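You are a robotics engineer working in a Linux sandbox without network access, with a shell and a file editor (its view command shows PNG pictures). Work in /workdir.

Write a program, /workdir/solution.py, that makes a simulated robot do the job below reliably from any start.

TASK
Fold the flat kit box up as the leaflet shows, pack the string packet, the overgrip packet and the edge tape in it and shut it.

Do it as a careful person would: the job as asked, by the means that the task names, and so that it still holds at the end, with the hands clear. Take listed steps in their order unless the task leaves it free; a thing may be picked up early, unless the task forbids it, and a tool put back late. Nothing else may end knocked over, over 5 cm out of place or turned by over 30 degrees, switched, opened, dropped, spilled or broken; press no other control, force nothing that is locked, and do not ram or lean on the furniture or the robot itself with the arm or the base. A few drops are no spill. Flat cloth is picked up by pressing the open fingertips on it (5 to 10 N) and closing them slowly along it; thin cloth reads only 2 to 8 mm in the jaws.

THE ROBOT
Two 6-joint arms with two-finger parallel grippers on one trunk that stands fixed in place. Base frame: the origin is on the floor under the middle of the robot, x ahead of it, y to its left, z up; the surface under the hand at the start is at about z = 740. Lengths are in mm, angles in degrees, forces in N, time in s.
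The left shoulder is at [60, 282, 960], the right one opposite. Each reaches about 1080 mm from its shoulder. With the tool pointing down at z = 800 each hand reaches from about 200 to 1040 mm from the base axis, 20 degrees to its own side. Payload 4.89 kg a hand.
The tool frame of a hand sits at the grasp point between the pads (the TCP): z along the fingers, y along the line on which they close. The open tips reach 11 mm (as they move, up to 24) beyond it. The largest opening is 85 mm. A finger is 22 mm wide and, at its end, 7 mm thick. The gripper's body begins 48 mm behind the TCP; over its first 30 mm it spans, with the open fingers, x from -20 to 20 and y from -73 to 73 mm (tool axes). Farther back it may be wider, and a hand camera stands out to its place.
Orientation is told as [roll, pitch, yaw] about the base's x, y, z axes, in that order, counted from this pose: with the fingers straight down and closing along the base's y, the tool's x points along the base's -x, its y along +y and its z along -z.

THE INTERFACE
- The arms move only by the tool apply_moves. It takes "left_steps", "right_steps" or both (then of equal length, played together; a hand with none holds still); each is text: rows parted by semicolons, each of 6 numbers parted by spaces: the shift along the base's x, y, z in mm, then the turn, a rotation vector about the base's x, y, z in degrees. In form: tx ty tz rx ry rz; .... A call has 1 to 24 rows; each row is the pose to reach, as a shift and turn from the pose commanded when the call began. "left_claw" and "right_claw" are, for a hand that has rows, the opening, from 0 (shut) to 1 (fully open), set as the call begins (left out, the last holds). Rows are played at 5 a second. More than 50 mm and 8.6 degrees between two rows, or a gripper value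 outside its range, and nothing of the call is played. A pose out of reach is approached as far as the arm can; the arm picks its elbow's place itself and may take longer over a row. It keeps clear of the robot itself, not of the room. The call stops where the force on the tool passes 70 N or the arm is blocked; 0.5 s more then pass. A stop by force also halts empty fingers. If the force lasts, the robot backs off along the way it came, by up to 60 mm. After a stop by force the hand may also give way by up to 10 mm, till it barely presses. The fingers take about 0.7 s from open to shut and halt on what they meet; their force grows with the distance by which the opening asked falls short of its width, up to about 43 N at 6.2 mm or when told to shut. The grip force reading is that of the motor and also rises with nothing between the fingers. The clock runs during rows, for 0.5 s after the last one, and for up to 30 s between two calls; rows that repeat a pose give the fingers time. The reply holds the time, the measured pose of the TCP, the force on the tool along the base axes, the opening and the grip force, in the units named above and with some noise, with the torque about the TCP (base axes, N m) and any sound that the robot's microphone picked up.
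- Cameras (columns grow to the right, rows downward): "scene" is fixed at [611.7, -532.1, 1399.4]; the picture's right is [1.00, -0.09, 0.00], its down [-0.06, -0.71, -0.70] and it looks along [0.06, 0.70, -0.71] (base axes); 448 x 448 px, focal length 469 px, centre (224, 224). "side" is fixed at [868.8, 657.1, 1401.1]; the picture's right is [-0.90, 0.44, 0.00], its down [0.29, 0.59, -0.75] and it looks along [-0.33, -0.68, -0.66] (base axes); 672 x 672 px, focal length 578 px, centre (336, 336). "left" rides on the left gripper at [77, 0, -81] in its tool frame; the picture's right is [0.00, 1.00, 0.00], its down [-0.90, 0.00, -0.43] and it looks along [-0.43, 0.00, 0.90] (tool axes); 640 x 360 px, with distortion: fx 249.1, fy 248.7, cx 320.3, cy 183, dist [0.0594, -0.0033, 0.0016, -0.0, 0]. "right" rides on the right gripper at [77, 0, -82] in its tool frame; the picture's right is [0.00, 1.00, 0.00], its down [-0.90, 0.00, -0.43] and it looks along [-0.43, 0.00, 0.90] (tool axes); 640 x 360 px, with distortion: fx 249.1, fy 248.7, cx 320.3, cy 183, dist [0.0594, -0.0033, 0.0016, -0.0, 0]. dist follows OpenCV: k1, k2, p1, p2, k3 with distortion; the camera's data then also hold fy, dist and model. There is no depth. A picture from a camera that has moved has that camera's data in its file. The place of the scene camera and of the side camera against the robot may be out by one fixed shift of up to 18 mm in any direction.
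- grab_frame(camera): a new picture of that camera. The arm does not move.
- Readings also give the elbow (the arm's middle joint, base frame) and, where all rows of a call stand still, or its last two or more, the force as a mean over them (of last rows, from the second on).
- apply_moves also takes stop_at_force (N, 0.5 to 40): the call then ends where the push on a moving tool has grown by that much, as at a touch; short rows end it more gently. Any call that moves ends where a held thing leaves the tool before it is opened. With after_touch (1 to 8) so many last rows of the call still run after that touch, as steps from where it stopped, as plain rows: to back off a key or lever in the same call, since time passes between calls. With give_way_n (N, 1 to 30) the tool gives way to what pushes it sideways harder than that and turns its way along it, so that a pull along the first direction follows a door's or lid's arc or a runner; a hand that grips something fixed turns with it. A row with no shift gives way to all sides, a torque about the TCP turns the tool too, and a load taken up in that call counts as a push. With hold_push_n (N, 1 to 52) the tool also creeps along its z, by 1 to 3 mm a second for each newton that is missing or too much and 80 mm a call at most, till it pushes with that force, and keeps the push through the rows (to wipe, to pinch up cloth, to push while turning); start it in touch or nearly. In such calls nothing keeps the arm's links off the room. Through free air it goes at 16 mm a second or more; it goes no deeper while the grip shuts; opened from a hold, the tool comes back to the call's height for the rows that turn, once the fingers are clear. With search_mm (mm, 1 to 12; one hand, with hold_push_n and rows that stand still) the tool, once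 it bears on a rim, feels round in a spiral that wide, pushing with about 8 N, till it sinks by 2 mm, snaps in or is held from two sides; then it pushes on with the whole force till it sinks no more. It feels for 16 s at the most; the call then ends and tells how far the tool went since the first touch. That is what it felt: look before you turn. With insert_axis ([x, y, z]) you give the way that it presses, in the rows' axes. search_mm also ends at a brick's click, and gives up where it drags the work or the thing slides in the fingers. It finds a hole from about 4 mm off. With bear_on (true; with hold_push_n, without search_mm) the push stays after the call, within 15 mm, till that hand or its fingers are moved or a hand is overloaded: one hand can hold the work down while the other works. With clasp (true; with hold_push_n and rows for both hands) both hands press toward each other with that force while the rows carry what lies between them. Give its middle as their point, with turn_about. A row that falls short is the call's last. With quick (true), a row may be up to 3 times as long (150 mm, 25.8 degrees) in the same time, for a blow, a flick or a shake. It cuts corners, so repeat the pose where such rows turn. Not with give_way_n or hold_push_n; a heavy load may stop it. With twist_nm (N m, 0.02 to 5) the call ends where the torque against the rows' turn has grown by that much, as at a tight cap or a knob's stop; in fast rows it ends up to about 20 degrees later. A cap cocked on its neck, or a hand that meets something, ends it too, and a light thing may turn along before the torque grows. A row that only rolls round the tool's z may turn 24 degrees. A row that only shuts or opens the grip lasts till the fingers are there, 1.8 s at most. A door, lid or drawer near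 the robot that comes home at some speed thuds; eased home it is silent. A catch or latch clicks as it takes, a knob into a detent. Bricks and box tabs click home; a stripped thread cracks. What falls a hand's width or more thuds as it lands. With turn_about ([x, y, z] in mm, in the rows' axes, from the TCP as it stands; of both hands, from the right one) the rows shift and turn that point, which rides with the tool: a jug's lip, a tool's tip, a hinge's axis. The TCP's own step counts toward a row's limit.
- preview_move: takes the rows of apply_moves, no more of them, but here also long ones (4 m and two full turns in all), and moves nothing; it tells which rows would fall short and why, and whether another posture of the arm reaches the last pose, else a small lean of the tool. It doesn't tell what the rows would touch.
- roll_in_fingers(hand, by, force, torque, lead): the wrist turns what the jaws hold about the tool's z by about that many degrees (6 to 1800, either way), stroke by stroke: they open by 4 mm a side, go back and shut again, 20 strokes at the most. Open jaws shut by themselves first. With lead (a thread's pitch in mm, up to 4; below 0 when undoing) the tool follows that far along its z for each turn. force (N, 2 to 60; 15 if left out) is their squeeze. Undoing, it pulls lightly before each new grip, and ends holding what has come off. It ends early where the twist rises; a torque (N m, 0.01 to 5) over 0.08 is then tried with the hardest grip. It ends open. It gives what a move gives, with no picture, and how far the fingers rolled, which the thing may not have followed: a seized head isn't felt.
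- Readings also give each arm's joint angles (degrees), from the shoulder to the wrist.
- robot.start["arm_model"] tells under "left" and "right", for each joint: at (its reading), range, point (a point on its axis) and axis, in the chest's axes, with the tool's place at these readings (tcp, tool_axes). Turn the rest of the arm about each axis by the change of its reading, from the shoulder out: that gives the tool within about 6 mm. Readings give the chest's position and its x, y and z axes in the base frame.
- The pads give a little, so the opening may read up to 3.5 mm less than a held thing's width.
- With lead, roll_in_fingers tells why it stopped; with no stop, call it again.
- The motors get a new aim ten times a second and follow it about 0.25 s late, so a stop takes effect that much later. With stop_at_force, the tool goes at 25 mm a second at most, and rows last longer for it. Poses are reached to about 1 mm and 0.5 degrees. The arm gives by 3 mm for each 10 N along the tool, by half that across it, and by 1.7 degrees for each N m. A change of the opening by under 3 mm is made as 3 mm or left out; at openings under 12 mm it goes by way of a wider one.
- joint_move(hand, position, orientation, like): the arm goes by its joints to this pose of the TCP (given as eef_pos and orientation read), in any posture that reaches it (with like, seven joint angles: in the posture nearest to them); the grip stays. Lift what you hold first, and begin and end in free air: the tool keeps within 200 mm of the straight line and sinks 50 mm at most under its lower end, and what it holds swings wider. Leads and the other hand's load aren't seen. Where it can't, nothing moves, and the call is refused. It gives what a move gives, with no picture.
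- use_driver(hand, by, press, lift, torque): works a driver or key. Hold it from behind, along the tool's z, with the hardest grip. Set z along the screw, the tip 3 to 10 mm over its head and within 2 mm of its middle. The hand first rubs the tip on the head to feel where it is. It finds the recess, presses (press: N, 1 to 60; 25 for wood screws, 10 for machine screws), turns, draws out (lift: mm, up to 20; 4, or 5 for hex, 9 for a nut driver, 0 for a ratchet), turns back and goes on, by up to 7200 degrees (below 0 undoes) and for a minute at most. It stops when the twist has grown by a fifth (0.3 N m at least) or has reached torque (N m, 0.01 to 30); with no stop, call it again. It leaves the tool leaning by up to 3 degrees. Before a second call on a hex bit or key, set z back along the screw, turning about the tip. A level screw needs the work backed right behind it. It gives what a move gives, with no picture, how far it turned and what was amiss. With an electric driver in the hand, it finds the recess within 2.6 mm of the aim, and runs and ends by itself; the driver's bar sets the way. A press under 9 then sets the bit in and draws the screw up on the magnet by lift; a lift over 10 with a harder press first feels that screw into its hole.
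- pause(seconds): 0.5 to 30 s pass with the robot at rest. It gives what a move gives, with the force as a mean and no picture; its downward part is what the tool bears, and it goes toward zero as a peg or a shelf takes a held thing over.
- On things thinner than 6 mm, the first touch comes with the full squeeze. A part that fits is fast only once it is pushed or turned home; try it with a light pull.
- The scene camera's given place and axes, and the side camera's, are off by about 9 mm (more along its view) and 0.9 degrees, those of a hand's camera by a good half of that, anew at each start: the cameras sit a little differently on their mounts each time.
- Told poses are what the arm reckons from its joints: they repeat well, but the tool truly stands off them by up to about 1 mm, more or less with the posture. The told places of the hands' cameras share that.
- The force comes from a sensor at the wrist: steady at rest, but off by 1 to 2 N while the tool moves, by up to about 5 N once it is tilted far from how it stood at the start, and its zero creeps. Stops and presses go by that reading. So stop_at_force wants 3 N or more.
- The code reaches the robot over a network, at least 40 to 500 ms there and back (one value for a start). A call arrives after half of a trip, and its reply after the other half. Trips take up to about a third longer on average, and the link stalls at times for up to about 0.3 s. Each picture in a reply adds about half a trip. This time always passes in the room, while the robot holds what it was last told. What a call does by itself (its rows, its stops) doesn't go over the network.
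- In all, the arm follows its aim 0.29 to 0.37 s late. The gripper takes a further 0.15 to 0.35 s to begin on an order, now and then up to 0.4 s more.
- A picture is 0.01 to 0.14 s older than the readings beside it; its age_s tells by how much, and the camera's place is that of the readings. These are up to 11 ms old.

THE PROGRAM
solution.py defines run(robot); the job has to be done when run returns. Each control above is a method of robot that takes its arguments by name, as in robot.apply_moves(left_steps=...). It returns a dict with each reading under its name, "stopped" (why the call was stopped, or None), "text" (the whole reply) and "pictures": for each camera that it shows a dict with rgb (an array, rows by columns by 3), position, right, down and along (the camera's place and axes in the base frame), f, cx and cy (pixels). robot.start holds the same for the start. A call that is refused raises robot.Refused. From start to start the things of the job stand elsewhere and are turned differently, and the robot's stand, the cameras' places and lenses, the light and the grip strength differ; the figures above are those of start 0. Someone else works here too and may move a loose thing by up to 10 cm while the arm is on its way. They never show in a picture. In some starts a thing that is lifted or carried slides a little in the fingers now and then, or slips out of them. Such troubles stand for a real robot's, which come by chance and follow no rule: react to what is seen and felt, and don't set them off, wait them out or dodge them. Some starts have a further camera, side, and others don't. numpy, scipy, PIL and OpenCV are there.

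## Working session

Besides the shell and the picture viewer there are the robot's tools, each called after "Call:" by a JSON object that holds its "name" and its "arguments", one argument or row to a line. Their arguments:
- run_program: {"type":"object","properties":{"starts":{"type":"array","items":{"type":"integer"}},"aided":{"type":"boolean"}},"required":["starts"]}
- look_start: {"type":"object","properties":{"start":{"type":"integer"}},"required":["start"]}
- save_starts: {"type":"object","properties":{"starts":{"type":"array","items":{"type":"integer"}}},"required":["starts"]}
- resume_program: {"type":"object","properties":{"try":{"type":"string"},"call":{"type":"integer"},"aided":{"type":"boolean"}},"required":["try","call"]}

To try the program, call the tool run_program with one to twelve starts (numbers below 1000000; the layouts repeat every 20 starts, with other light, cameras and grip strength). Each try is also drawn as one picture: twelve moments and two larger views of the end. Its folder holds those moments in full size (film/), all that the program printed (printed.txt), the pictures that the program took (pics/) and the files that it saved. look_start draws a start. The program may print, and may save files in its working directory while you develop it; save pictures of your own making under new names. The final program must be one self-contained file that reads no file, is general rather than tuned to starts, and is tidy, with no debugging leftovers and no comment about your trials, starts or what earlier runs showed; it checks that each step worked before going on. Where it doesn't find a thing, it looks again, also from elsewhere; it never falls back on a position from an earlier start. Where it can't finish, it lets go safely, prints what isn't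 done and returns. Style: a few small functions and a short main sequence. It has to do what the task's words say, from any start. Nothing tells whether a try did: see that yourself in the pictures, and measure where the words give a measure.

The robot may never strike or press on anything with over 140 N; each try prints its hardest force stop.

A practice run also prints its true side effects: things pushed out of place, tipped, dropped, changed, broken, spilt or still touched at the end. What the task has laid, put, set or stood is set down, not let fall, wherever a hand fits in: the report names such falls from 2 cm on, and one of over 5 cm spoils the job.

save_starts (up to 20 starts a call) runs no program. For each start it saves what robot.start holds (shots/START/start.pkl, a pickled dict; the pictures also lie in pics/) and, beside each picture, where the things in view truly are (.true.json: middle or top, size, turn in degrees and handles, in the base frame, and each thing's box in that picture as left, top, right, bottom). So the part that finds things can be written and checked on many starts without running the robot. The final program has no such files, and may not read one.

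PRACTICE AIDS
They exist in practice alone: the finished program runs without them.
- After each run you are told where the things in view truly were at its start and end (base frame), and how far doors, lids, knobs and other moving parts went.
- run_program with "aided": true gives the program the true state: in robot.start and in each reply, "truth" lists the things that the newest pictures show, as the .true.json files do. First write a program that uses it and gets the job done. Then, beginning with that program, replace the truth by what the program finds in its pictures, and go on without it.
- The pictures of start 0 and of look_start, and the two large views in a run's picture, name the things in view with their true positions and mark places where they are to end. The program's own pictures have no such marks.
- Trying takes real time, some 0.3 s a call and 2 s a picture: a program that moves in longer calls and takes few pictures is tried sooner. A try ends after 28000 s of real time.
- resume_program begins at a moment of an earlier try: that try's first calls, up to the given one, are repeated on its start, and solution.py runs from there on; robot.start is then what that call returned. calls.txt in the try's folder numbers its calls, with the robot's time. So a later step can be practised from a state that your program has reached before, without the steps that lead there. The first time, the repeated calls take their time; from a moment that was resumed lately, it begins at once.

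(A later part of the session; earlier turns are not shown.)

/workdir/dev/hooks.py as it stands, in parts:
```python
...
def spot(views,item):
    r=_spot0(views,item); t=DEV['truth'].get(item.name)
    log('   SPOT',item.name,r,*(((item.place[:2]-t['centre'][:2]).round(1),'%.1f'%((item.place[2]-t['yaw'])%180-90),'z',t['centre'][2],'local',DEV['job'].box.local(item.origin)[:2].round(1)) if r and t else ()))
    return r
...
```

Call:
{"name": "run_program", "arguments": {
  "starts": [26,28,33,34,22,35],
  "aided": true
}}

```text
start 26: the program ran to its end; ended at 663 s after 341 calls; force stops 0; side effects: none; picture: runs/032_start26/film.png
truly, at the start (base frame, mm): flat kit box middle [579.0, -44.0, 741.0], turned -56.0 degrees; string packet middle [603.0, 250.0, 748.0], turned -91.0 degrees; flat kit box inside top [580.0, -43.0, 743.0], turned -56.0 degrees; overgrip packet middle [587.0, -313.0, 749.0], turned -103.0 degrees; edge tape middle [724.0, -345.0, 749.0], turned -86.0 degrees; flat kit box left back ear middle [588.0, 105.0, 741.0], turned to 0.0 degrees (shut 90.0, open 0.0); flat kit box left lid wing middle [667.0, 146.0, 741.0], turned to 0.0 degrees (shut 90.0, open 0.0); flat kit box left side middle [513.0, 54.0, 741.0], turned to 0.0 degrees (shut 90.0, open 0.0); flat kit box back wall middle [654.0, 7.0, 741.0], turned to -0.0 degrees (shut 90.0, open 0.0); flat kit box lid middle [725.0, 55.0, 741.0], turned to 0.0 degrees (shut 90.0, open 0.0); flat kit box left front ear middle [436.0, 2.0, 741.0], turned to -0.0 degrees (shut 90.0, open 0.0); flat kit box lid flap middle [792.0, 100.0, 741.0], turned to 0.0 degrees (shut 90.0, open 0.0); flat kit box right front ear middle [568.0, -193.0, 741.0], turned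 to -0.0 degrees (shut 90.0, open 0.0); flat kit box front wall middle [504.0, -94.0, 741.0], turned to -0.0 degrees (shut 90.0, open 0.0); flat kit box right back ear middle [720.0, -91.0, 741.0], turned to 0.0 degrees (shut 90.0, open 0.0); flat kit box right lid wing middle [788.0, -33.0, 741.0], turned to 0.0 degrees (shut 90.0, open 0.0)
truly, at the end (base frame, mm): flat kit box middle [540.0, -68.0, 741.0], turned -56.0 degrees; string packet middle [515.0, -18.0, 751.0], turned -57.0 degrees; flat kit box inside top [542.0, -67.0, 743.0], turned -56.0 degrees; overgrip packet middle [576.0, -113.0, 752.0], turned -56.0 degrees; edge tape middle [724.0, -345.0, 749.0], turned -86.0 degrees; flat kit box left lid wing middle [616.0, 91.0, 817.0], turned to 94.3 degrees (shut 90.0, open 0.0); flat kit box right lid wing middle [716.0, -61.0, 817.0], turned to 94.0 degrees (shut 90.0, open 0.0); flat kit box left back ear middle [556.0, 29.0, 763.0], turned to 88.2 degrees (shut 90.0, open 0.0); flat kit box right back ear middle [636.0, -92.0, 763.0], turned to 88.3 degrees (shut 90.0, open 0.0); flat kit box left side middle [487.0, 13.0, 763.0], turned to 88.8 degrees (shut 90.0, open 0.0); flat kit box right side middle [594.0, -149.0, 763.0], turned to 88.8 degrees (shut 90.0, open 0.0); flat kit box lid middle [672.0, 19.0, 802.0], turned to 0.3 degrees (shut 90.0, open 0.0); flat kit box lid flap middle [712.0, 45.0, 855.0], turned to 71.4 degrees (shut 90.0, open 0.0); flat kit box left front ear middle [447.0, -46.0, 764.0], turned to 89.5 degrees (shut 90.0, open 0.0); flat kit box right front ear middle [524.0, -162.0, 764.0], turned to 89.5 degrees (shut 90.0, open 0.0); flat kit box back wall middle [613.0, -20.0, 754.0], turned to 34.3 degrees (shut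 90.0, open 0.0)
truly, parts that move: flat kit box left back ear turns from 90 (shut) to 0 (open) degrees: 0 at the start, -23 to 169.1 on the way, 88.2 at the end; flat kit box left lid wing turns from 90 (shut) to 0 (open) degrees: 0 at the start, 0 to 172 on the way, 94.3 at the end; flat kit box left side turns from 90 (shut) to 0 (open) degrees: 0 at the start, 0 to 144.8 on the way, 88.8 at the end; flat kit box back wall turns from 90 (shut) to 0 (open) degrees: -0 at the start, -0.4 to 84.2 on the way, 34.3 at the end; flat kit box lid turns from 90 (shut) to 0 (open) degrees: 0 at the start, -0.1 to 12.3 on the way, 0.3 at the end; flat kit box left front ear turns from 90 (shut) to 0 (open) degrees: -0 at the start, -23.1 to 168.5 on the way, 89.5 at the end; flat kit box lid flap turns from 90 (shut) to 0 (open) degrees: 0 at the start, 0 to 141.6 on the way, 71.4 at the end; flat kit box right front ear turns from 90 (shut) to 0 (open) degrees: -0 at the start, -26.5 to 169.1 on the way, 89.5 at the end
Trouble with 'pack the overgrip packet': the overgrip packet is no longer there
Trouble with 'pack the overgrip packet': the overgrip packet is no longer there
Trouble with 'pack the overgrip packet': the overgrip packet is no longer there
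Giving up: could not pack the overgrip packet. Not done: pack the overgrip packet; pack the edge tape; shut the lid.

start 28: the program ran to its end; ended at 661 s after 320 calls; force stops 0; side effects: none; picture: runs/032_start28/film.png
truly, at the start (base frame, mm): flat kit box middle [584.0, 48.0, 741.0], turned -122.0 degrees; string packet middle [619.0, 302.0, 748.0], turned -58.0 degrees; flat kit box inside top [586.0, 47.0, 743.0], turned -122.0 degrees; overgrip packet middle [558.0, -191.0, 749.0], turned -107.0 degrees; edge tape middle [669.0, -249.0, 749.0], turned -119.0 degrees; flat kit box right back ear middle [599.0, -100.0, 741.0], turned to 0.0 degrees (shut 90.0, open 0.0); flat kit box right side middle [522.0, -53.0, 741.0], turned to 0.0 degrees (shut 90.0, open 0.0); flat kit box left front ear middle [567.0, 197.0, 741.0], turned to -0.0 degrees (shut 90.0, open 0.0); flat kit box right lid wing middle [680.0, -138.0, 741.0], turned to 0.0 degrees (shut 90.0, open 0.0); flat kit box left side middle [646.0, 149.0, 741.0], turned to 0.0 degrees (shut 90.0, open 0.0); flat kit box right front ear middle [444.0, -4.0, 741.0], turned to -0.0 degrees (shut 90.0, open 0.0); flat kit box back wall middle [662.0, 0.0, 741.0], turned to -0.0 degrees (shut 90.0, open 0.0); flat kit box left back ear middle [723.0, 101.0, 741.0], turned to 0.0 degrees (shut 90.0, open 0.0); flat kit box lid middle [735.0, -44.0, 741.0], turned to 0.0 degrees (shut 90.0, open 0.0); flat kit box front wall middle [507.0, 96.0, 741.0], turned to -0.0 degrees (shut 90.0, open 0.0); flat kit box wall top middle [486.0, 109.0, 741.0], turned to -0.0 degrees (shut 90.0, open 0.0)
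truly, at the end (base frame, mm): flat kit box middle [548.0, 72.0, 741.0], turned -122.0 degrees; string packet middle [581.0, 116.0, 751.0], turned -121.0 degrees; flat kit box inside top [549.0, 71.0, 743.0], turned -122.0 degrees; overgrip packet middle [522.0, 20.0, 752.0], turned -122.0 degrees; edge tape middle [669.0, -249.0, 749.0], turned -119.0 degrees; flat kit box right lid wing middle [628.0, -84.0, 817.0], turned to 94.6 degrees (shut 90.0, open 0.0); flat kit box left lid wing middle [723.0, 70.0, 817.0], turned to 93.9 degrees (shut 90.0, open 0.0); flat kit box right back ear middle [566.0, -25.0, 763.0], turned to 88.1 degrees (shut 90.0, open 0.0); flat kit box left back ear middle [642.0, 99.0, 763.0], turned to 88.3 degrees (shut 90.0, open 0.0); flat kit box right side middle [497.0, -11.0, 763.0], turned to 88.6 degrees (shut 90.0, open 0.0); flat kit box left side middle [599.0, 154.0, 763.0], turned to 88.6 degrees (shut 90.0, open 0.0); flat kit box lid middle [682.0, -11.0, 803.0], turned to 0.3 degrees (shut 90.0, open 0.0); flat kit box lid flap middle [722.0, -35.0, 856.0], turned to 72.0 degrees (shut 90.0, open 0.0); flat kit box left front ear middle [528.0, 166.0, 764.0], turned to 89.5 degrees (shut 90.0, open 0.0); flat kit box right front ear middle [455.0, 47.0, 764.0], turned to 89.5 degrees (shut 90.0, open 0.0); flat kit box back wall middle [622.0, 26.0, 754.0], turned to 34.5 degrees (shut 90.0, open 0.0)
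truly, parts that move: flat kit box right back ear turns from 90 (shut) to 0 (open) degrees: 0 at the start, -22 to 168 on the way, 88.1 at the end; flat kit box right side turns from 90 (shut) to 0 (open) degrees: 0 at the start, 0 to 144.4 on the way, 88.6 at the end; flat kit box left front ear turns from 90 (shut) to 0 (open) degrees: -0 at the start, -21.4 to 166.6 on the way, 89.5 at the end; flat kit box right lid wing turns from 90 (shut) to 0 (open) degrees: 0 at the start, 0 to 172 on the way, 94.6 at the end; flat kit box left side turns from 90 (shut) to 0 (open) degrees: 0 at the start, 0 to 144.2 on the way, 88.6 at the end; flat kit box right front ear turns from 90 (shut) to 0 (open) degrees: -0 at the start, -22 to 167.7 on the way, 89.5 at the end; flat kit box back wall turns from 90 (shut) to 0 (open) degrees: -0 at the start, -0.5 to 84.4 on the way, 34.5 at the end; flat kit box left back ear turns from 90 (shut) to 0 (open) degrees: 0 at the start, -21.3 to 168.3 on the way, 88.3 at the end
Trouble with 'pack the overgrip packet': the overgrip packet is no longer there
Trouble with 'pack the overgrip packet': the overgrip packet is no longer there
Trouble with 'pack the overgrip packet': the overgrip packet is no longer there
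Giving up: could not pack the overgrip packet. Not done: pack the overgrip packet; pack the edge tape; shut the lid.

start 33: the program ran to its end; ended at 794 s after 349 calls; force stops 0; side effects: none; picture: runs/032_start33/film.png
truly, at the start (base frame, mm): flat kit box middle [635.0, 53.0, 741.0], turned -90.0 degrees; string packet middle [612.0, 304.0, 748.0], turned -60.0 degrees; flat kit box inside top [636.0, 53.0, 743.0], turned -90.0 degrees; overgrip packet middle [596.0, -232.0, 749.0], turned -91.0 degrees; edge tape middle [757.0, -199.0, 749.0], turned -88.0 degrees; flat kit box left side middle [635.0, 171.0, 741.0], turned to 0.0 degrees (shut 90.0, open 0.0); flat kit box left front ear middle [542.0, 171.0, 741.0], turned to -0.0 degrees (shut 90.0, open 0.0); flat kit box left back ear middle [725.0, 171.0, 741.0], turned to 0.0 degrees (shut 90.0, open 0.0); flat kit box right front ear middle [542.0, -65.0, 741.0], turned to -0.0 degrees (shut 90.0, open 0.0); flat kit box right side middle [635.0, -65.0, 741.0], turned to 0.0 degrees (shut 90.0, open 0.0); flat kit box left lid wing middle [814.0, 161.0, 741.0], turned to 0.0 degrees (shut 90.0, open 0.0); flat kit box front wall middle [544.0, 53.0, 741.0], turned to -0.0 degrees (shut 90.0, open 0.0); flat kit box back wall middle [725.0, 53.0, 741.0], turned to -0.0 degrees (shut 90.0, open 0.0); flat kit box right back ear middle [725.0, -65.0, 741.0], turned to 0.0 degrees (shut 90.0, open 0.0); flat kit box wall top middle [519.0, 53.0, 741.0], turned to -0.0 degrees (shut 90.0, open 0.0); flat kit box inner wall middle [495.0, 53.0, 741.0], turned to 0.0 degrees (shut 90.0, open 0.0)
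truly, at the end (base frame, mm): flat kit box middle [593.0, 54.0, 741.0], turned -89.0 degrees; string packet middle [598.0, 110.0, 751.0], turned -89.0 degrees; flat kit box inside top [595.0, 54.0, 743.0], turned -89.0 degrees; overgrip packet middle [599.0, -3.0, 752.0], turned -89.0 degrees; edge tape middle [600.0, 50.0, 752.0], turned -88.0 degrees; flat kit box right lid wing middle [599.0, -36.0, 770.0], turned to 95.1 degrees (shut 90.0, open 0.0); flat kit box left lid wing middle [596.0, 145.0, 770.0], turned to 95.3 degrees (shut 90.0, open 0.0); flat kit box right back ear middle [660.0, -17.0, 763.0], turned to 89.3 degrees (shut 90.0, open 0.0); flat kit box left back ear middle [658.0, 128.0, 763.0], turned to 89.3 degrees (shut 90.0, open 0.0); flat kit box right side middle [595.0, -42.0, 763.0], turned to 89.4 degrees (shut 90.0, open 0.0); flat kit box left side middle [592.0, 151.0, 763.0], turned to 89.4 degrees (shut 90.0, open 0.0); flat kit box lid middle [601.0, 55.0, 786.0], turned to 91.9 degrees (shut 90.0, open 0.0); flat kit box back wall middle [664.0, 55.0, 763.0], turned to 87.0 degrees (shut 90.0, open 0.0); flat kit box right front ear middle [528.0, -16.0, 763.0], turned to 89.5 degrees (shut 90.0, open 0.0); flat kit box left front ear middle [527.0, 123.0, 763.0], turned to 89.5 degrees (shut 90.0, open 0.0); flat kit box wall top middle [527.0, 54.0, 785.0], turned to 80.1 degrees (shut 90.0, open 0.0)
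truly, parts that move: flat kit box left side turns from 90 (shut) to 0 (open) degrees: 0 at the start, 0 to 145 on the way, 89.4 at the end; flat kit box left front ear turns from 90 (shut) to 0 (open) degrees: -0 at the start, -23.5 to 166.8 on the way, 89.5 at the end; flat kit box left back ear turns from 90 (shut) to 0 (open) degrees: 0 at the start, -23.5 to 168 on the way, 89.3 at the end; flat kit box right front ear turns from 90 (shut) to 0 (open) degrees: -0 at the start, -24.6 to 168.8 on the way, 89.5 at the end; flat kit box right side turns from 90 (shut) to 0 (open) degrees: 0 at the start, 0 to 145.4 on the way, 89.4 at the end; flat kit box left lid wing turns from 90 (shut) to 0 (open) degrees: 0 at the start, 0 to 172 on the way, 95.3 at the end; flat kit box front wall turns from 90 (shut) to 0 (open) degrees: -0 at the start, -0.2 to 90.7 on the way, 89.4 at the end; flat kit box back wall turns from 90 (shut) to 0 (open) degrees: -0 at the start, -0.3 to 87 on the way, 87 at the end
Trouble with 'pack the overgrip packet': it slipped out of the fingers
The box is folded, packed and shut.

start 34: the program ran to its end; ended at 649 s after 309 calls; force stops 0; side effects: none; picture: runs/032_start34/film.png
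truly, at the start (base frame, mm): flat kit box middle [485.0, -4.0, 741.0], turned -92.0 degrees; string packet middle [487.0, 270.0, 748.0], turned -93.0 degrees; flat kit box inside top [486.0, -4.0, 743.0], turned -92.0 degrees; overgrip packet middle [455.0, -252.0, 749.0], turned -102.0 degrees; edge tape middle [598.0, -251.0, 749.0], turned -107.0 degrees; flat kit box right back ear middle [571.0, -125.0, 741.0], turned to 0.0 degrees (shut 90.0, open 0.0); flat kit box right side middle [481.0, -122.0, 741.0], turned to 0.0 degrees (shut 90.0, open 0.0); flat kit box left back ear middle [579.0, 111.0, 741.0], turned to 0.0 degrees (shut 90.0, open 0.0); flat kit box right lid wing middle [660.0, -118.0, 741.0], turned to 0.0 degrees (shut 90.0, open 0.0); flat kit box left side middle [489.0, 114.0, 741.0], turned to 0.0 degrees (shut 90.0, open 0.0); flat kit box left lid wing middle [667.0, 98.0, 741.0], turned to 0.0 degrees (shut 90.0, open 0.0); flat kit box right front ear middle [388.0, -119.0, 741.0], turned to -0.0 degrees (shut 90.0, open 0.0); flat kit box left front ear middle [396.0, 117.0, 741.0], turned to -0.0 degrees (shut 90.0, open 0.0); flat kit box back wall middle [576.0, -7.0, 741.0], turned to -0.0 degrees (shut 90.0, open 0.0); flat kit box lid middle [661.0, -10.0, 741.0], turned to 0.0 degrees (shut 90.0, open 0.0)
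truly, at the end (base frame, mm): flat kit box middle [444.0, 2.0, 741.0], turned -93.0 degrees; string packet middle [452.0, 57.0, 751.0], turned -93.0 degrees; flat kit box inside top [445.0, 2.0, 743.0], turned -93.0 degrees; overgrip packet middle [455.0, -252.0, 749.0], turned -102.0 degrees; edge tape middle [598.0, -251.0, 749.0], turned -107.0 degrees; flat kit box left lid wing middle [598.0, 85.0, 818.0], turned to 95.0 degrees (shut 90.0, open 0.0); flat kit box right lid wing middle [589.0, -96.0, 818.0], turned to 94.7 degrees (shut 90.0, open 0.0); flat kit box right back ear middle [506.0, -73.0, 763.0], turned to 88.7 degrees (shut 90.0, open 0.0); flat kit box left back ear middle [513.0, 71.0, 763.0], turned to 89.0 degrees (shut 90.0, open 0.0); flat kit box right side middle [439.0, -95.0, 763.0], turned to 89.0 degrees (shut 90.0, open 0.0); flat kit box left side middle [448.0, 99.0, 763.0], turned to 89.0 degrees (shut 90.0, open 0.0); flat kit box lid middle [600.0, -5.0, 803.0], turned to 0.3 degrees (shut 90.0, open 0.0); flat kit box lid flap middle [648.0, -8.0, 856.0], turned to 70.8 degrees (shut 90.0, open 0.0); flat kit box right front ear middle [374.0, -64.0, 763.0], turned to 89.5 degrees (shut 90.0, open 0.0); flat kit box left front ear middle [381.0, 75.0, 763.0], turned to 89.5 degrees (shut 90.0, open 0.0); flat kit box back wall middle [530.0, -2.0, 754.0], turned to 34.8 degrees (shut 90.0, open 0.0)
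truly, parts that move: flat kit box right back ear turns from 90 (shut) to 0 (open) degrees: 0 at the start, -22.8 to 168.7 on the way, 88.7 at the end; flat kit box right side turns from 90 (shut) to 0 (open) degrees: 0 at the start, 0 to 144.7 on the way, 89 at the end; flat kit box left back ear turns from 90 (shut) to 0 (open) degrees: 0 at the start, -21.5 to 169.9 on the way, 89 at the end; flat kit box right lid wing turns from 90 (shut) to 0 (open) degrees: 0 at the start, 0 to 172 on the way, 94.7 at the end; flat kit box left side turns from 90 (shut) to 0 (open) degrees: 0 at the start, 0 to 144.3 on the way, 89 at the end; flat kit box left lid wing turns from 90 (shut) to 0 (open) degrees: 0 at the start, 0 to 172 on the way, 95 at the end; flat kit box right front ear turns from 90 (shut) to 0 (open) degrees: -0 at the start, -22.8 to 166.9 on the way, 89.5 at the end; flat kit box left front ear turns from 90 (shut) to 0 (open) degrees: -0 at the start, -21.5 to 169.4 on the way, 89.5 at the end
Trouble with 'pack the string packet': the string packet is no longer there
Trouble with 'pack the string packet': the string packet is no longer there
Trouble with 'pack the string packet': the fingers came down on something
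Giving up: could not pack the string packet. Not done: pack the string packet; pack the overgrip packet; pack the edge tape; shut the lid.

start 22: the program ran to its end; ended at 688 s after 327 calls; force stops 0; side effects: none; picture: runs/032_start22/film.png
truly, at the start (base frame, mm): flat kit box middle [549.0, 42.0, 741.0], turned -101.0 degrees; string packet middle [505.0, 298.0, 748.0], turned -93.0 degrees; flat kit box inside top [551.0, 41.0, 743.0], turned -101.0 degrees; overgrip packet middle [500.0, -230.0, 749.0], turned -94.0 degrees; edge tape middle [667.0, -241.0, 749.0], turned -110.0 degrees; flat kit box right back ear middle [616.0, -91.0, 741.0], turned to 0.0 degrees (shut 90.0, open 0.0); flat kit box right side middle [527.0, -75.0, 741.0], turned to 0.0 degrees (shut 90.0, open 0.0); flat kit box left side middle [571.0, 158.0, 741.0], turned to 0.0 degrees (shut 90.0, open 0.0); flat kit box left back ear middle [659.0, 141.0, 741.0], turned to 0.0 degrees (shut 90.0, open 0.0); flat kit box right lid wing middle [705.0, -98.0, 741.0], turned to 0.0 degrees (shut 90.0, open 0.0); flat kit box left front ear middle [480.0, 175.0, 741.0], turned to -0.0 degrees (shut 90.0, open 0.0); flat kit box right front ear middle [436.0, -57.0, 741.0], turned to -0.0 degrees (shut 90.0, open 0.0); flat kit box left lid wing middle [745.0, 115.0, 741.0], turned to 0.0 degrees (shut 90.0, open 0.0); flat kit box back wall middle [638.0, 25.0, 741.0], turned to -0.0 degrees (shut 90.0, open 0.0); flat kit box lid middle [722.0, 9.0, 741.0], turned to 0.0 degrees (shut 90.0, open 0.0); flat kit box front wall middle [460.0, 58.0, 741.0], turned to -0.0 degrees (shut 90.0, open 0.0)
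truly, at the end (base frame, mm): flat kit box middle [509.0, 50.0, 741.0], turned -100.0 degrees; string packet middle [523.0, 104.0, 751.0], turned -100.0 degrees; flat kit box inside top [510.0, 50.0, 743.0], turned -100.0 degrees; overgrip packet middle [503.0, -7.0, 752.0], turned -99.0 degrees; edge tape middle [667.0, -241.0, 749.0], turned -110.0 degrees; flat kit box right lid wing middle [641.0, -65.0, 817.0], turned to 95.2 degrees (shut 90.0, open 0.0); flat kit box left lid wing middle [672.0, 114.0, 817.0], turned to 95.0 degrees (shut 90.0, open 0.0); flat kit box right back ear middle [562.0, -33.0, 763.0], turned to 88.8 degrees (shut 90.0, open 0.0); flat kit box left back ear middle [586.0, 110.0, 763.0], turned to 88.9 degrees (shut 90.0, open 0.0); flat kit box left side middle [525.0, 145.0, 763.0], turned to 89.0 degrees (shut 90.0, open 0.0); flat kit box right side middle [492.0, -45.0, 763.0], turned to 89.0 degrees (shut 90.0, open 0.0); flat kit box lid middle [664.0, 23.0, 803.0], turned to 0.3 degrees (shut 90.0, open 0.0); flat kit box lid flap middle [710.0, 15.0, 856.0], turned to 70.8 degrees (shut 90.0, open 0.0); flat kit box left front ear middle [456.0, 130.0, 763.0], turned to 89.5 degrees (shut 90.0, open 0.0); flat kit box right front ear middle [432.0, -8.0, 763.0], turned to 89.5 degrees (shut 90.0, open 0.0); flat kit box back wall middle [594.0, 35.0, 754.0], turned to 34.7 degrees (shut 90.0, open 0.0)
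truly, parts that move: flat kit box right back ear turns from 90 (shut) to 0 (open) degrees: 0 at the start, -27.2 to 168.5 on the way, 88.8 at the end; flat kit box right side turns from 90 (shut) to 0 (open) degrees: 0 at the start, 0 to 146.3 on the way, 89 at the end; flat kit box left side turns from 90 (shut) to 0 (open) degrees: 0 at the start, 0 to 145.2 on the way, 89 at the end; flat kit box left back ear turns from 90 (shut) to 0 (open) degrees: 0 at the start, -23.8 to 168.9 on the way, 88.9 at the end; flat kit box right lid wing turns from 90 (shut) to 0 (open) degrees: 0 at the start, 0 to 172 on the way, 95.2 at the end; flat kit box left front ear turns from 90 (shut) to 0 (open) degrees: -0 at the start, -23.9 to 168 on the way, 89.5 at the end; flat kit box right front ear turns from 90 (shut) to 0 (open) degrees: -0 at the start, -27.2 to 168.2 on the way, 89.5 at the end; flat kit box left lid wing turns from 90 (shut) to 0 (open) degrees: 0 at the start, 0 to 172 on the way, 95 at the end
Trouble with 'pack the overgrip packet': it slipped out of the fingers
Trouble with 'pack the overgrip packet': the overgrip packet is no longer there
Trouble with 'pack the overgrip packet': the overgrip packet is no longer there
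Giving up: could not pack the overgrip packet. Not done: pack the overgrip packet; pack the edge tape; shut the lid.

start 35: the program ran to its end; ended at 716 s after 368 calls; force stops 0; side effects: none; picture: runs/032_start35/film.png
truly, at the start (base frame, mm): flat kit box middle [451.0, -58.0, 741.0], turned -101.0 degrees; string packet middle [497.0, 189.0, 748.0], turned -129.0 degrees; flat kit box inside top [453.0, -58.0, 743.0], turned -101.0 degrees; overgrip packet middle [494.0, -321.0, 749.0], turned -65.0 degrees; edge tape middle [605.0, -290.0, 749.0], turned -86.0 degrees; flat kit box left back ear middle [562.0, 41.0, 741.0], turned to 0.0 degrees (shut 90.0, open 0.0); flat kit box left side middle [473.0, 58.0, 741.0], turned to 0.0 degrees (shut 90.0, open 0.0); flat kit box left lid wing middle [647.0, 15.0, 741.0], turned to 0.0 degrees (shut 90.0, open 0.0); flat kit box left front ear middle [382.0, 75.0, 741.0], turned to -0.0 degrees (shut 90.0, open 0.0); flat kit box back wall middle [541.0, -75.0, 741.0], turned to -0.0 degrees (shut 90.0, open 0.0); flat kit box lid middle [625.0, -90.0, 741.0], turned to -0.0 degrees (shut 90.0, open 0.0); flat kit box right lid wing middle [607.0, -197.0, 741.0], turned to 0.0 degrees (shut 90.0, open 0.0); flat kit box front wall middle [362.0, -41.0, 741.0], turned to -0.0 degrees (shut 90.0, open 0.0); flat kit box wall top middle [338.0, -37.0, 741.0], turned to -0.0 degrees (shut 90.0, open 0.0); flat kit box lid flap middle [704.0, -105.0, 741.0], turned to 0.0 degrees (shut 90.0, open 0.0); flat kit box inner wall middle [314.0, -32.0, 741.0], turned to -0.0 degrees (shut 90.0, open 0.0)
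truly, at the end (base frame, mm): flat kit box middle [415.0, -48.0, 741.0], turned -101.0 degrees; string packet middle [431.0, 5.0, 751.0], turned -100.0 degrees; flat kit box inside top [416.0, -49.0, 743.0], turned -101.0 degrees; overgrip packet middle [409.0, -104.0, 752.0], turned -101.0 degrees; edge tape middle [421.0, -54.0, 752.0], turned -86.0 degrees; flat kit box left lid wing middle [435.0, 41.0, 775.0], turned to 93.6 degrees (shut 90.0, open 0.0); flat kit box right lid wing middle [401.0, -138.0, 775.0], turned to 93.7 degrees (shut 90.0, open 0.0); flat kit box left back ear middle [493.0, 11.0, 763.0], turned to 89.3 degrees (shut 90.0, open 0.0); flat kit box right back ear middle [466.0, -132.0, 763.0], turned to 89.3 degrees (shut 90.0, open 0.0); flat kit box left side middle [432.0, 47.0, 763.0], turned to 89.2 degrees (shut 90.0, open 0.0); flat kit box right side middle [397.0, -143.0, 763.0], turned to 89.2 degrees (shut 90.0, open 0.0); flat kit box lid middle [422.0, -50.0, 790.0], turned to 88.0 degrees (shut 90.0, open 0.0); flat kit box back wall middle [484.0, -61.0, 763.0], turned to 86.6 degrees (shut 90.0, open 0.0); flat kit box left front ear middle [363.0, 32.0, 763.0], turned to 89.5 degrees (shut 90.0, open 0.0); flat kit box right front ear middle [337.0, -105.0, 763.0], turned to 89.5 degrees (shut 90.0, open 0.0); flat kit box lid flap middle [358.0, -38.0, 779.0], turned to 89.8 degrees (shut 90.0, open 0.0)
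truly, parts that move: flat kit box left back ear turns from 90 (shut) to 0 (open) degrees: 0 at the start, -24.1 to 168.5 on the way, 89.3 at the end; flat kit box left side turns from 90 (shut) to 0 (open) degrees: 0 at the start, 0 to 145.3 on the way, 89.2 at the end; flat kit box left lid wing turns from 90 (shut) to 0 (open) degrees: 0 at the start, 0 to 172 on the way, 93.6 at the end; flat kit box left front ear turns from 90 (shut) to 0 (open) degrees: -0 at the start, -24.2 to 168.2 on the way, 89.5 at the end; flat kit box back wall turns from 90 (shut) to 0 (open) degrees: -0 at the start, -0.3 to 86.6 on the way, 86.6 at the end; flat kit box lid turns from 90 (shut) to 0 (open) degrees: -0 at the start, -0.1 to 91.1 on the way, 88 at the end; flat kit box right lid wing turns from 90 (shut) to 0 (open) degrees: 0 at the start, 0 to 172 on the way, 93.7 at the end; flat kit box front wall turns from 90 (shut) to 0 (open) degrees: -0 at the start, -0.2 to 90.6 on the way, 89.3 at the end
Trouble with 'pack the edge tape': it slipped out of the fingers
The box is folded, packed and shut.
```

```bash
cd /workdir; for d in runs/032_*; do echo "## $d"; grep -E "^(PRINT|SURVEY)|SPOT" $d/log.txt | cut -c1-150 | grep -E "PRINT" ; done
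```

```text
## runs/032_start22
PRINT Trouble with 'pack the overgrip packet': it slipped out of the fingers
PRINT Trouble with 'pack the overgrip packet': the overgrip packet is no longer there
PRINT Trouble with 'pack the overgrip packet': the overgrip packet is no longer there
PRINT Giving up: could not pack the overgrip packet. Not done: pack the overgrip packet; pack the edge tape; shut the lid.
## runs/032_start26
PRINT Trouble with 'pack the overgrip packet': the overgrip packet is no longer there
PRINT Trouble with 'pack the overgrip packet': the overgrip packet is no longer there
PRINT Trouble with 'pack the overgrip packet': the overgrip packet is no longer there
PRINT Giving up: could not pack the overgrip packet. Not done: pack the overgrip packet; pack the edge tape; shut the lid.
## runs/032_start28
PRINT Trouble with 'pack the overgrip packet': the overgrip packet is no longer there
PRINT Trouble with 'pack the overgrip packet': the overgrip packet is no longer there
PRINT Trouble with 'pack the overgrip packet': the overgrip packet is no longer there
PRINT Giving up: could not pack the overgrip packet. Not done: pack the overgrip packet; pack the edge tape; shut the lid.
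## runs/032_start33
PRINT Trouble with 'pack the overgrip packet': it slipped out of the fingers
PRINT The box is folded, packed and shut.
## runs/032_start34
PRINT Trouble with 'pack the string packet': the string packet is no longer there
PRINT Trouble with 'pack the string packet': the string packet is no longer there
PRINT Trouble with 'pack the string packet': the fingers came down on something
PRINT Giving up: could not pack the string packet. Not done: pack the string packet; pack the overgrip packet; pack the edge tape; shut the lid.
## runs/032_start35
PRINT Trouble with 'pack the edge tape': it slipped out of the fingers
PRINT The box is folded, packed and shut.
```

```bash
cd /workdir
./sec 032_start33 "pack|shut" 190; for s in 26 28 34 22 35; do echo "# $s"; grep -E "SPOT|PRINT" runs/032_start$s/log.txt | cut -c1-110; done
```

```text
===== pack string packet
   SPOT string packet True [-1.  -2.1] 0.3 z 748.0 local [ 22.9 247.8]
take t606 l(23.0 248.0 199.3) F(-0.3 -0.8 -0.2) w85 r(50.4 -110.2 190.1) F(-0.6 -0.4 -0.7) w85 | 
take t608 l(22.7 248.0 99.8) F(-0.5 -0.2 0.4) w85 | 
   SPOT string packet True [2.3 0.3] -0.4 z 748.0 local [ 26.2 250.1]
take t611 l(26.1 250.3 65.2) F(-0.4 -0.4 0.2) w74 | 
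take t614 l(26.8 250.5 11.6) F(-0.2 -0.9 0.3) w74 | 
take t617 l(26.9 250.5 6.2) F(-0.0 -0.5 0.9) w51 | 
take t619 l(26.4 250.3 66.0) F(-0.3 -0.1 -0.6) w51 | str(23.9 248.8 68.0)y29
stow t622 l(8.4 55.0 65.3) F(-0.5 -0.1 -0.1) w51 | str(5.3 55.2 68.0)y-0
stow t628 l(8.7 55.2 9.3) F(-0.1 -0.5 1.5) w51 | str(6.3 55.1 12.0)y-0
stow t630 l(8.7 55.3 11.0) F(-0.4 -0.3 0.5) w59 | box(593.0 57.0 0.7) str(5.4 58.2 11.0)y-0
stow t632 l(8.3 55.3 80.7) F(0.2 -0.8 -0.5) w59 | 
survey t636 l(49.9 109.5 189.9) F(0.1 0.4 -0.3) w85 r(50.3 -110.4 190.1) F(-0.6 -0.5 -0.6) w85 | 
SURVEY t636 [592.3  57.    0.8] err [-0.7  0. ] 0.1 m 0.85 
   SPOT string packet True [-0.9  3.7] 0.7 z 751.0 local [ 4.7 58.6]
===== pack overgrip packet
   SPOT overgrip packet True [0.9 2.5] 1.0 z 749.0 local [   0.5 -286.6]
take t641 r(-0.0 -286.1 200.0) F(-0.3 -0.8 -1.1) w85 l(49.9 110.7 189.9) F(-0.6 0.3 -0.1) w85 | 
take t643 r(0.9 -286.8 100.8) F(-0.3 -1.0 -0.5) w85 | 
   SPOT overgrip packet True [2.6 1.2] 0.2 z 749.0 local [   2.2 -287.9]
take t646 r(2.3 -287.7 64.9) F(-0.2 -0.7 -0.4) w68 | 
take t649 r(2.4 -287.8 10.5) F(-0.8 -1.0 -0.4) w68 | 
take t652 r(2.4 -287.8 5.8) F(-0.7 -1.1 -0.2) w45 | 
take t654 r(1.7 -287.8 66.0) F(-0.4 -0.8 -1.3) w45 | ove(-0.4 -288.0 69.0)y-1
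stow t656 r(7.7 -142.4 64.4) F(-0.6 -0.7 -0.6) w41 | ove(4.8 -203.1 9.0)y0
PRINT Trouble with 'pack the overgrip packet': it slipped out of the fingers
touch_down t664 r(8.2 -142.3 5.2) F(-0.8 -0.6 -0.5) w41 | 
let_go t666 r(8.2 -142.3 6.9) F(-0.7 -1.1 -0.6) w51 | 
lift t668 r(7.6 -142.5 26.2) F(-0.1 -0.9 -1.1) w51 | 
lift t670 r(7.7 -142.3 189.7) F(-0.9 -0.6 -0.9) w51 | 
survey t674 l(50.2 109.6 189.9) F(-0.3 0.6 -0.4) w85 r(50.5 -110.0 190.3) F(-1.2 -1.0 -0.4) w85 | 
SURVEY t674 [592.3  57.1   0.8] err [-0.7  0.1] 0.1 m 0.84 
   SPOT overgrip packet True [-0. -0.] 0.3 z 749.0 local [   4.9 -204.2]
take t679 r(5.0 -204.2 200.3) F(-0.3 -0.4 -0.7) w85 l(50.0 110.5 189.9) F(-0.5 0.1 -0.2) w85 | 
take t681 r(4.6 -203.9 100.2) F(-0.0 -0.8 -0.6) w85 | 
   SPOT overgrip packet True [1.8 0.7] 0.1 z 749.0 local [   6.7 -203.5]
take t684 r(6.5 -203.7 64.7) F(-0.7 -0.1 -0.4) w68 | 
take t687 r(6.7 -203.6 11.2) F(-0.3 -1.1 -0.5) w68 | 
take t690 r(6.7 -203.6 6.6) F(-0.3 -0.9 1.7) w45 | 
take t692 r(6.1 -204.0 66.1) F(-0.6 -0.6 -1.3) w45 | ove(3.9 -204.1 69.0)y-1
stow t694 r(7.7 -57.9 66.1) F(-0.4 -0.7 -0.8) w45 | ove(5.9 -58.1 69.0)y0
stow t700 r(7.5 -57.8 9.6) F(-0.3 -0.4 0.5) w45 | ove(5.9 -58.1 13.0)y0
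stow t702 r(7.6 -57.8 11.1) F(-0.4 -0.9 -0.4) w54 | box(593.0 54.0 0.7)
stow t704 r(7.6 -57.7 81.2) F(-0.9 -0.5 -1.7) w54 | 
survey t708 l(50.0 110.5 189.9) F(-0.2 0.1 0.0) w85 r(50.3 -110.1 190.2) F(-1.0 -0.2 -0.6) w85 | 
SURVEY t708 [592.3  54.4   0.7] err [-0.7  0.5] 0.0 m 0.81 
   SPOT overgrip packet True [-1.   2.1] 0.8 z 752.0 local [  4.  -55.4]
===== pack edge tape
   SPOT edge tape True [-0.4 -4.8] 50.4 z 749.0 local [ 161.  -260.4]
take t712 r(160.4 -260.7 199.5) F(-0.7 -0.7 -1.2) w85 l(49.5 109.7 190.0) F(0.0 0.5 -0.1) w85 | 
take t714 r(161.5 -260.1 99.6) F(-0.4 -0.8 -1.0) w85 | 
   SPOT edge tape True [-0.9  1. ] -84.6 z 749.0 local [ 160.5 -254.6]
take t717 r(160.4 -254.4 65.4) F(-0.3 -1.2 -1.1) w73 | 
take t720 r(160.8 -254.2 11.5) F(-0.4 -0.6 -1.2) w73 | 
take t723 r(160.8 -254.1 6.2) F(-0.6 -0.6 -0.8) w51 | 
take t724 r(160.7 -254.3 65.7) F(-0.7 -0.4 -1.3) w51 | edg(160.4 -255.6 68.0)y1
stow t729 r(7.5 -3.2 66.0) F(-1.0 -0.9 -1.0) w51 | edg(7.7 -4.5 69.0)y1
stow t735 r(7.6 -3.1 9.4) F(-0.2 -0.4 0.3) w51 | edg(7.7 -4.5 12.0)y1
stow t737 r(7.6 -3.1 10.9) F(-0.7 -0.5 -0.5) w58 | 
stow t739 r(7.8 -3.0 80.5) F(-0.3 -0.8 -1.0) w58 | 
survey t741 l(50.5 110.1 190.0) F(-1.0 0.3 -0.1) w85 r(50.0 -109.8 189.9) F(-0.8 -0.2 -0.4) w85 | 
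SURVEY t741 [592.4  54.2   0.7] err [-0.6  0.2] 0.0 m 0.84 
   SPOT edge tape True [-1.6 -5.6] 5.7 z 752.0 local [ 5.8 -9.9]
===== shut_lid left
hold t746 r(-74.6 -60.0 110.0) F(-0.2 -0.4 -1.4) w0 | 
hold t749 r(-74.5 -59.9 53.2) F(-0.5 -0.3 -0.6) w0 | 
touch_down t751 r(-74.3 -60.0 45.6) F(-0.4 0.1 0.4) w0 | 
hold t753 r(-73.5 -60.0 44.2) F(-4.4 -3.7 30.0) w0 | 
hold t755 r(-73.4 -59.9 44.3) F(-1.6 -0.9 29.5) w0 | 
shut_lid t758 l(199.6 39.8 196.0) F(-0.4 -0.5 -0.1) w60 | 
shut_lid t760 l(210.7 40.7 76.8) F(-0.6 -0.6 0.2) w60 | 
shut_lid t764 l(53.0 40.7 163.2) F(1.1 -0.1 -0.5) w60 | LID=6
shut_lid t769 l(-15.2 50.7 93.7) F(-1.1 -1.0 1.2) w61 | LID=52 FL=100
shut_lid t772 l(-19.9 50.3 77.9) F(-1.2 -0.3 2.1) w61 | LID=65
shut_lid t774 l(-22.5 50.2 65.4) F(-0.4 -0.7 2.1) w61 | LID=74
shut_lid t775 l(-23.8 50.3 57.1) F(-2.4 0.2 3.9) w61 | LID=80
shut_lid t777 l(-25.8 50.1 53.6) F(-0.0 -0.4 3.4) w61 | LID=84 FL=92
shut_lid t778 l(-35.4 50.2 51.3) F(0.9 -0.4 1.5) w61 | LID=87 FL=94
shut_lid t780 l(-41.5 50.1 49.0) F(1.4 -0.1 2.9) w61 | LID=89 FL=91
shut_lid t781 l(-43.3 50.2 44.5) F(1.5 -0.5 3.2) w61 | LID=92 FL=88
lift t783 l(-43.8 50.2 62.6) F(-1.0 -0.4 -0.6) w60 | 
lift t784 l(-43.5 50.0 118.0) F(-0.2 -0.3 -1.1) w60 | 
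lift t786 r(-75.9 -60.9 50.3) F(-0.3 -0.1 -1.5) w0 | 
lift t788 r(-76.0 -60.9 104.5) F(-0.3 -1.0 -1.3) w0 | 
survey t793 l(49.9 109.9 190.2) F(-0.2 -0.4 -0.4) w85 r(50.0 -110.2 190.0) F(-0.7 -0.2 -1.0) w85 | BW=87
SURVEY t793 [592.4  53.    0.9] err [-0.6 -1. ] 0.1 m 0.99 BW=84/87 LID=94/92 FL=88/87 LW=88/95 RW=90/95
PRINT The box is folded, packed and shut.
# 26
   SPOT string packet False
   SPOT string packet True [ 0.5 -0.5] -0.5 z 748.0 local [228.5 229.5]
   SPOT string packet True [ 1.  -0.3] -0.5 z 748.0 local [229.  229.5]
   SPOT string packet True [-3.3  1.9] 0.5 z 751.0 local [ 4.6 58.2]
   SPOT overgrip packet True [-4.   3.4] -0.1 z 749.0 local [ -96.6 -229. ]
   SPOT overgrip packet True [2.3 0.5] -0.0 z 749.0 local [ -93.  -234.8]
   SPOT overgrip packet True [-8.7 10.4] -0.5 z 752.0 local [  4.  -44.3]
   SPOT overgrip packet True [-8.7 10.4] -0.5 z 752.0 local [  4.  -44.3]
   SPOT overgrip packet False
PRINT Trouble with 'pack the overgrip packet': the overgrip packet is no longer there
   SPOT overgrip packet True [-9.6 11.1] -0.0 z 752.0 local [  3.6 -43.3]
   SPOT overgrip packet False
PRINT Trouble with 'pack the overgrip packet': the overgrip packet is no longer there
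   SPOT overgrip packet True [-8.9 10.5] -1.8 z 752.0 local [  3.8 -44.3]
   SPOT overgrip packet False
PRINT Trouble with 'pack the overgrip packet': the overgrip packet is no longer there
PRINT Giving up: could not pack the overgrip packet. Not done: pack the overgrip packet; pack the edge tape; s
# 28
   SPOT string packet True [-1.7 -0.6] 0.8 z 748.0 local [-58.8 232.4]
   SPOT string packet True [1.9 0.4] -0.5 z 748.0 local [-56.2 235.2]
   SPOT string packet True [0.2 4.7] 1.1 z 751.0 local [ 4.2 58.6]
   SPOT overgrip packet True [-0.8  2.4] -1.3 z 749.0 local [ 146.1 -219.7]
   SPOT overgrip packet True [1.4 0.4] 0.2 z 749.0 local [ 149.  -220.2]
   SPOT overgrip packet True [ 6.2 13.7] 0.3 z 752.0 local [  4.7 -42.5]
   SPOT overgrip packet True [ 6.2 13.7] 0.3 z 752.0 local [  4.7 -42.5]
   SPOT overgrip packet False
PRINT Trouble with 'pack the overgrip packet': the overgrip packet is no longer there
   SPOT overgrip packet True [ 6.5 13.5] -0.5 z 752.0 local [  4.9 -42.4]
   SPOT overgrip packet False
PRINT Trouble with 'pack the overgrip packet': the overgrip packet is no longer there
   SPOT overgrip packet True [ 5.9 13.5] -0.4 z 752.0 local [  4.6 -42.4]
   SPOT overgrip packet False
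PRINT Trouble with 'pack the overgrip packet': the overgrip packet is no longer there
PRINT Giving up: could not pack the overgrip packet. Not done: pack the overgrip packet; pack the edge tape; s
# 34
   SPOT string packet True [1.  0.5] -0.4 z 748.0 local [ 33.8 275.5]
   SPOT string packet True [ 1.2 -0.4] -0.7 z 748.0 local [ 33.9 274.6]
   SPOT string packet True [ -2.1 -11.1] -0.4 z 751.0 local [ 5.3 44.1]
   SPOT string packet True [ -2.1 -11.1] -0.4 z 751.0 local [ 5.3 44.1]
   SPOT string packet False
PRINT Trouble with 'pack the string packet': the string packet is no longer there
   SPOT string packet True [-0.9  4.4] 0.6 z 751.0 local [ 6.  59.6]
   SPOT string packet False
PRINT Trouble with 'pack the string packet': the string packet is no longer there
   SPOT string packet True [-1.   4.4] 0.1 z 751.0 local [ 5.8 59.3]
   SPOT string packet True [ 1.6 -0.7] 0.1 z 751.0 local [ 8.7 54.3]
PRINT Trouble with 'pack the string packet': the fingers came down on something
PRINT Giving up: could not pack the string packet. Not done: pack the string packet; pack the overgrip packet;
# 22
   SPOT string packet True [-3.1 -2.8] 0.8 z 748.0 local [-45.4 240.9]
   SPOT string packet True [ 0.3 -0.3] 0.3 z 748.0 local [-42.4 243.9]
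   SPOT string packet True [-2.3 -2.7] 0.7 z 751.0 local [ 5.  52.2]
   SPOT overgrip packet True [1.  4.2] 0.7 z 749.0 local [  38.2 -276.9]
   SPOT overgrip packet True [3.1 1.4] 0.4 z 749.0 local [  40.7 -279.4]
PRINT Trouble with 'pack the overgrip packet': it slipped out of the fingers
   SPOT overgrip packet True [1.1 2.5] 1.8 z 749.0 local [  14. -214.]
   SPOT overgrip packet True [3.8 1.6] 1.0 z 749.0 local [  16.8 -214.5]
   SPOT overgrip packet True [0.2 8.7] -1.5 z 752.0 local [  3.3 -49.5]
   SPOT overgrip packet True [0.2 8.7] -1.5 z 752.0 local [  3.3 -49.5]
   SPOT overgrip packet False
PRINT Trouble with 'pack the overgrip packet': the overgrip packet is no longer there
   SPOT overgrip packet True [0.4 9.2] -1.4 z 752.0 local [  3.4 -48.5]
   SPOT overgrip packet False
PRINT Trouble with 'pack the overgrip packet': the overgrip packet is no longer there
PRINT Giving up: could not pack the overgrip packet. Not done: pack the overgrip packet; pack the edge tape; s
# 35
   SPOT string packet True [-3.3 -2.9] 2.2 z 748.0 local [ 39.3 246.2]
   SPOT string packet True [ 0.3 -1.9] 0.8 z 748.0 local [ 42.7 247.7]
   SPOT string packet True [-2.  -2.6] 0.4 z 751.0 local [ 5.8 51.8]
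   SPOT overgrip packet True [0.2 5.8] -0.2 z 749.0 local [ 125.5 -251.6]
   SPOT overgrip packet True [2.1 1.6] 0.7 z 749.0 local [ 128.  -255.4]
   SPOT overgrip packet True [-0.3  3.4] -0.1 z 752.0 local [  4.  -53.3]
   SPOT edge tape False
   SPOT edge tape True [1.7 1.2] -84.0 z 749.0 local [ 231.6 -204.4]
   SPOT edge tape True [0.2 2.1] 16.3 z 749.0 local [ 230.  -203.8]
PRINT Trouble with 'pack the edge tape': it slipped out of the fingers
   SPOT edge tape False
   SPOT edge tape True [2.7 1.6] 0.6 z 749.0 local [ 189.5 -171.7]
   SPOT edge tape True [0.4 3. ] 74.9 z 749.0 local [ 187.  -170.7]
   SPOT edge tape True [-0.3  6. ] 73.4 z 752.0 local [6.9 0.5]
PRINT The box is folded, packed and shut.
```

```bash
cd /workdir; ./sec 032_start35 "shut" 190; grep -h SURVEY runs/032_start34/log.txt | cut -c1-150
```

```text
===== shut_lid right
hold t677 l(-74.9 60.3 110.1) F(2.0 -0.8 0.6) w0 | 
hold t678 l(-75.8 59.5 53.3) F(1.7 -0.2 0.8) w0 | 
touch_down t680 l(-75.6 59.5 44.8) F(1.4 -1.2 1.5) w0 | 
hold t682 l(-74.4 59.6 43.5) F(-3.1 4.6 31.1) w0 | 
hold t684 l(-74.4 59.6 43.5) F(-1.0 1.2 29.0) w0 | 
shut_lid t686 r(199.2 -40.1 195.8) F(0.4 -0.3 -0.1) w60 | 
shut_lid t689 r(211.8 -39.6 77.4) F(-0.2 -0.8 0.6) w60 | 
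shut_lid t692 r(54.0 -39.9 163.3) F(1.2 -1.1 -0.3) w60 | LID=7
shut_lid t697 r(-13.9 -50.1 92.8) F(-0.7 -1.6 2.6) w61 | LID=53 FL=103
shut_lid t699 r(-19.5 -50.0 77.8) F(-0.3 -0.4 1.7) w61 | LID=64
shut_lid t700 r(-22.2 -49.8 66.8) F(-0.0 -0.3 1.1) w61 | LID=72
shut_lid t701 r(-23.3 -49.8 58.9) F(-1.6 1.2 3.0) w61 | LID=79 FL=101
shut_lid t702 r(-26.0 -49.8 54.0) F(-0.1 -1.5 2.6) w61 | LID=84 FL=93
shut_lid t705 r(-34.9 -49.9 52.3) F(0.4 -0.9 0.0) w60 | LID=86
shut_lid t705 r(-34.9 -49.9 52.3) F(0.4 -0.9 0.0) w60 | 
shut_lid t706 r(-41.9 -49.8 49.7) F(2.0 0.1 2.7) w61 | LID=89 FL=92
shut_lid t707 r(-43.2 -49.5 45.9) F(2.4 -0.2 3.3) w61 | LID=91 FL=89
lift t709 r(-44.2 -49.6 63.4) F(0.6 -1.1 -0.1) w60 | LID=89
lift t710 r(-44.5 -50.0 118.6) F(0.9 -0.6 -0.5) w60 | 
lift t712 l(-76.1 60.9 51.4) F(0.7 -0.2 -0.7) w0 | 
lift t713 l(-75.8 60.9 106.6) F(1.2 0.6 0.3) w0 | 
survey t716 l(50.2 109.6 190.1) F(0.7 -1.7 -0.5) w85 r(49.9 -110.9 190.6) F(-1.0 -0.3 0.4) w85 | RBE=89 BW=87
SURVEY t716 [414.1 -48.7 -10.1] err [-0.8 -0.8] 0.5 m 0.99 BW=87/87 LID=88/88 FL=88/90 LW=93/94 RW=92/94
PRINT The box is folded, packed and shut.
SURVEY t64 [483.8  -3.7  -2.2] err [-1.2  0.2] -0.4 m 0.91 LS=63/77
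SURVEY t120 [484.3  -2.9  -2.3] err [-1.8  1. ] -0.5 m 0.85 RS=77/78
SURVEY t179 [484.7  -3.4  -2.2] err [-1.3  0.6] -0.4 m 0.88 LFE=94/89 LBE=91/89
SURVEY t238 [485.1  -2.9  -2.3] err [-1.9  1. ] -0.5 m 0.93 RFE=90/88 RBE=91/89
SURVEY t344 [482.9  -4.9  -2.6] err [-1.1  0.1] -0.4 m 1.00 FW=91/89 WT=83/80 IW=100/99 LS=87/89 RS=91/89
SURVEY t361 [440.6  -3.8  -2.9] err [-1.4  0.2] 0.0 m 1.00 
SURVEY t414 [442.3  -4.4  -2.9] err [-1.7  0.5] -0.3 m 0.99 LW=94/95
SURVEY t468 [443.   -3.7  -2.8] err [-1.   0.2] -0.3 m 0.99 RW=96/95
SURVEY t521 [441.8  -3.6  -2.7] err [-1.2  0.3] -0.5 m 0.99 FL=72/73
SURVEY t562 [442.1  -3.3  -2.5] err [-1.9  0.7] -0.3 m 0.85 BW=37/36
SURVEY t596 [ 4.424e+02  1.000e-01 -2.800e+00] err [-1.6  0.1] 0.1 m 0.85 
SURVEY t612 [ 4.422e+02  1.000e-01 -2.800e+00] err [-1.8  0. ] 0.1 m 0.84 
SURVEY t628 [442.2   0.5  -2.9] err [-1.8  0.4] 0.0 m 0.85 
SURVEY t648 [442.6   2.3  -3. ] err [-1.4  0.2] -0.1 m 0.84 
```

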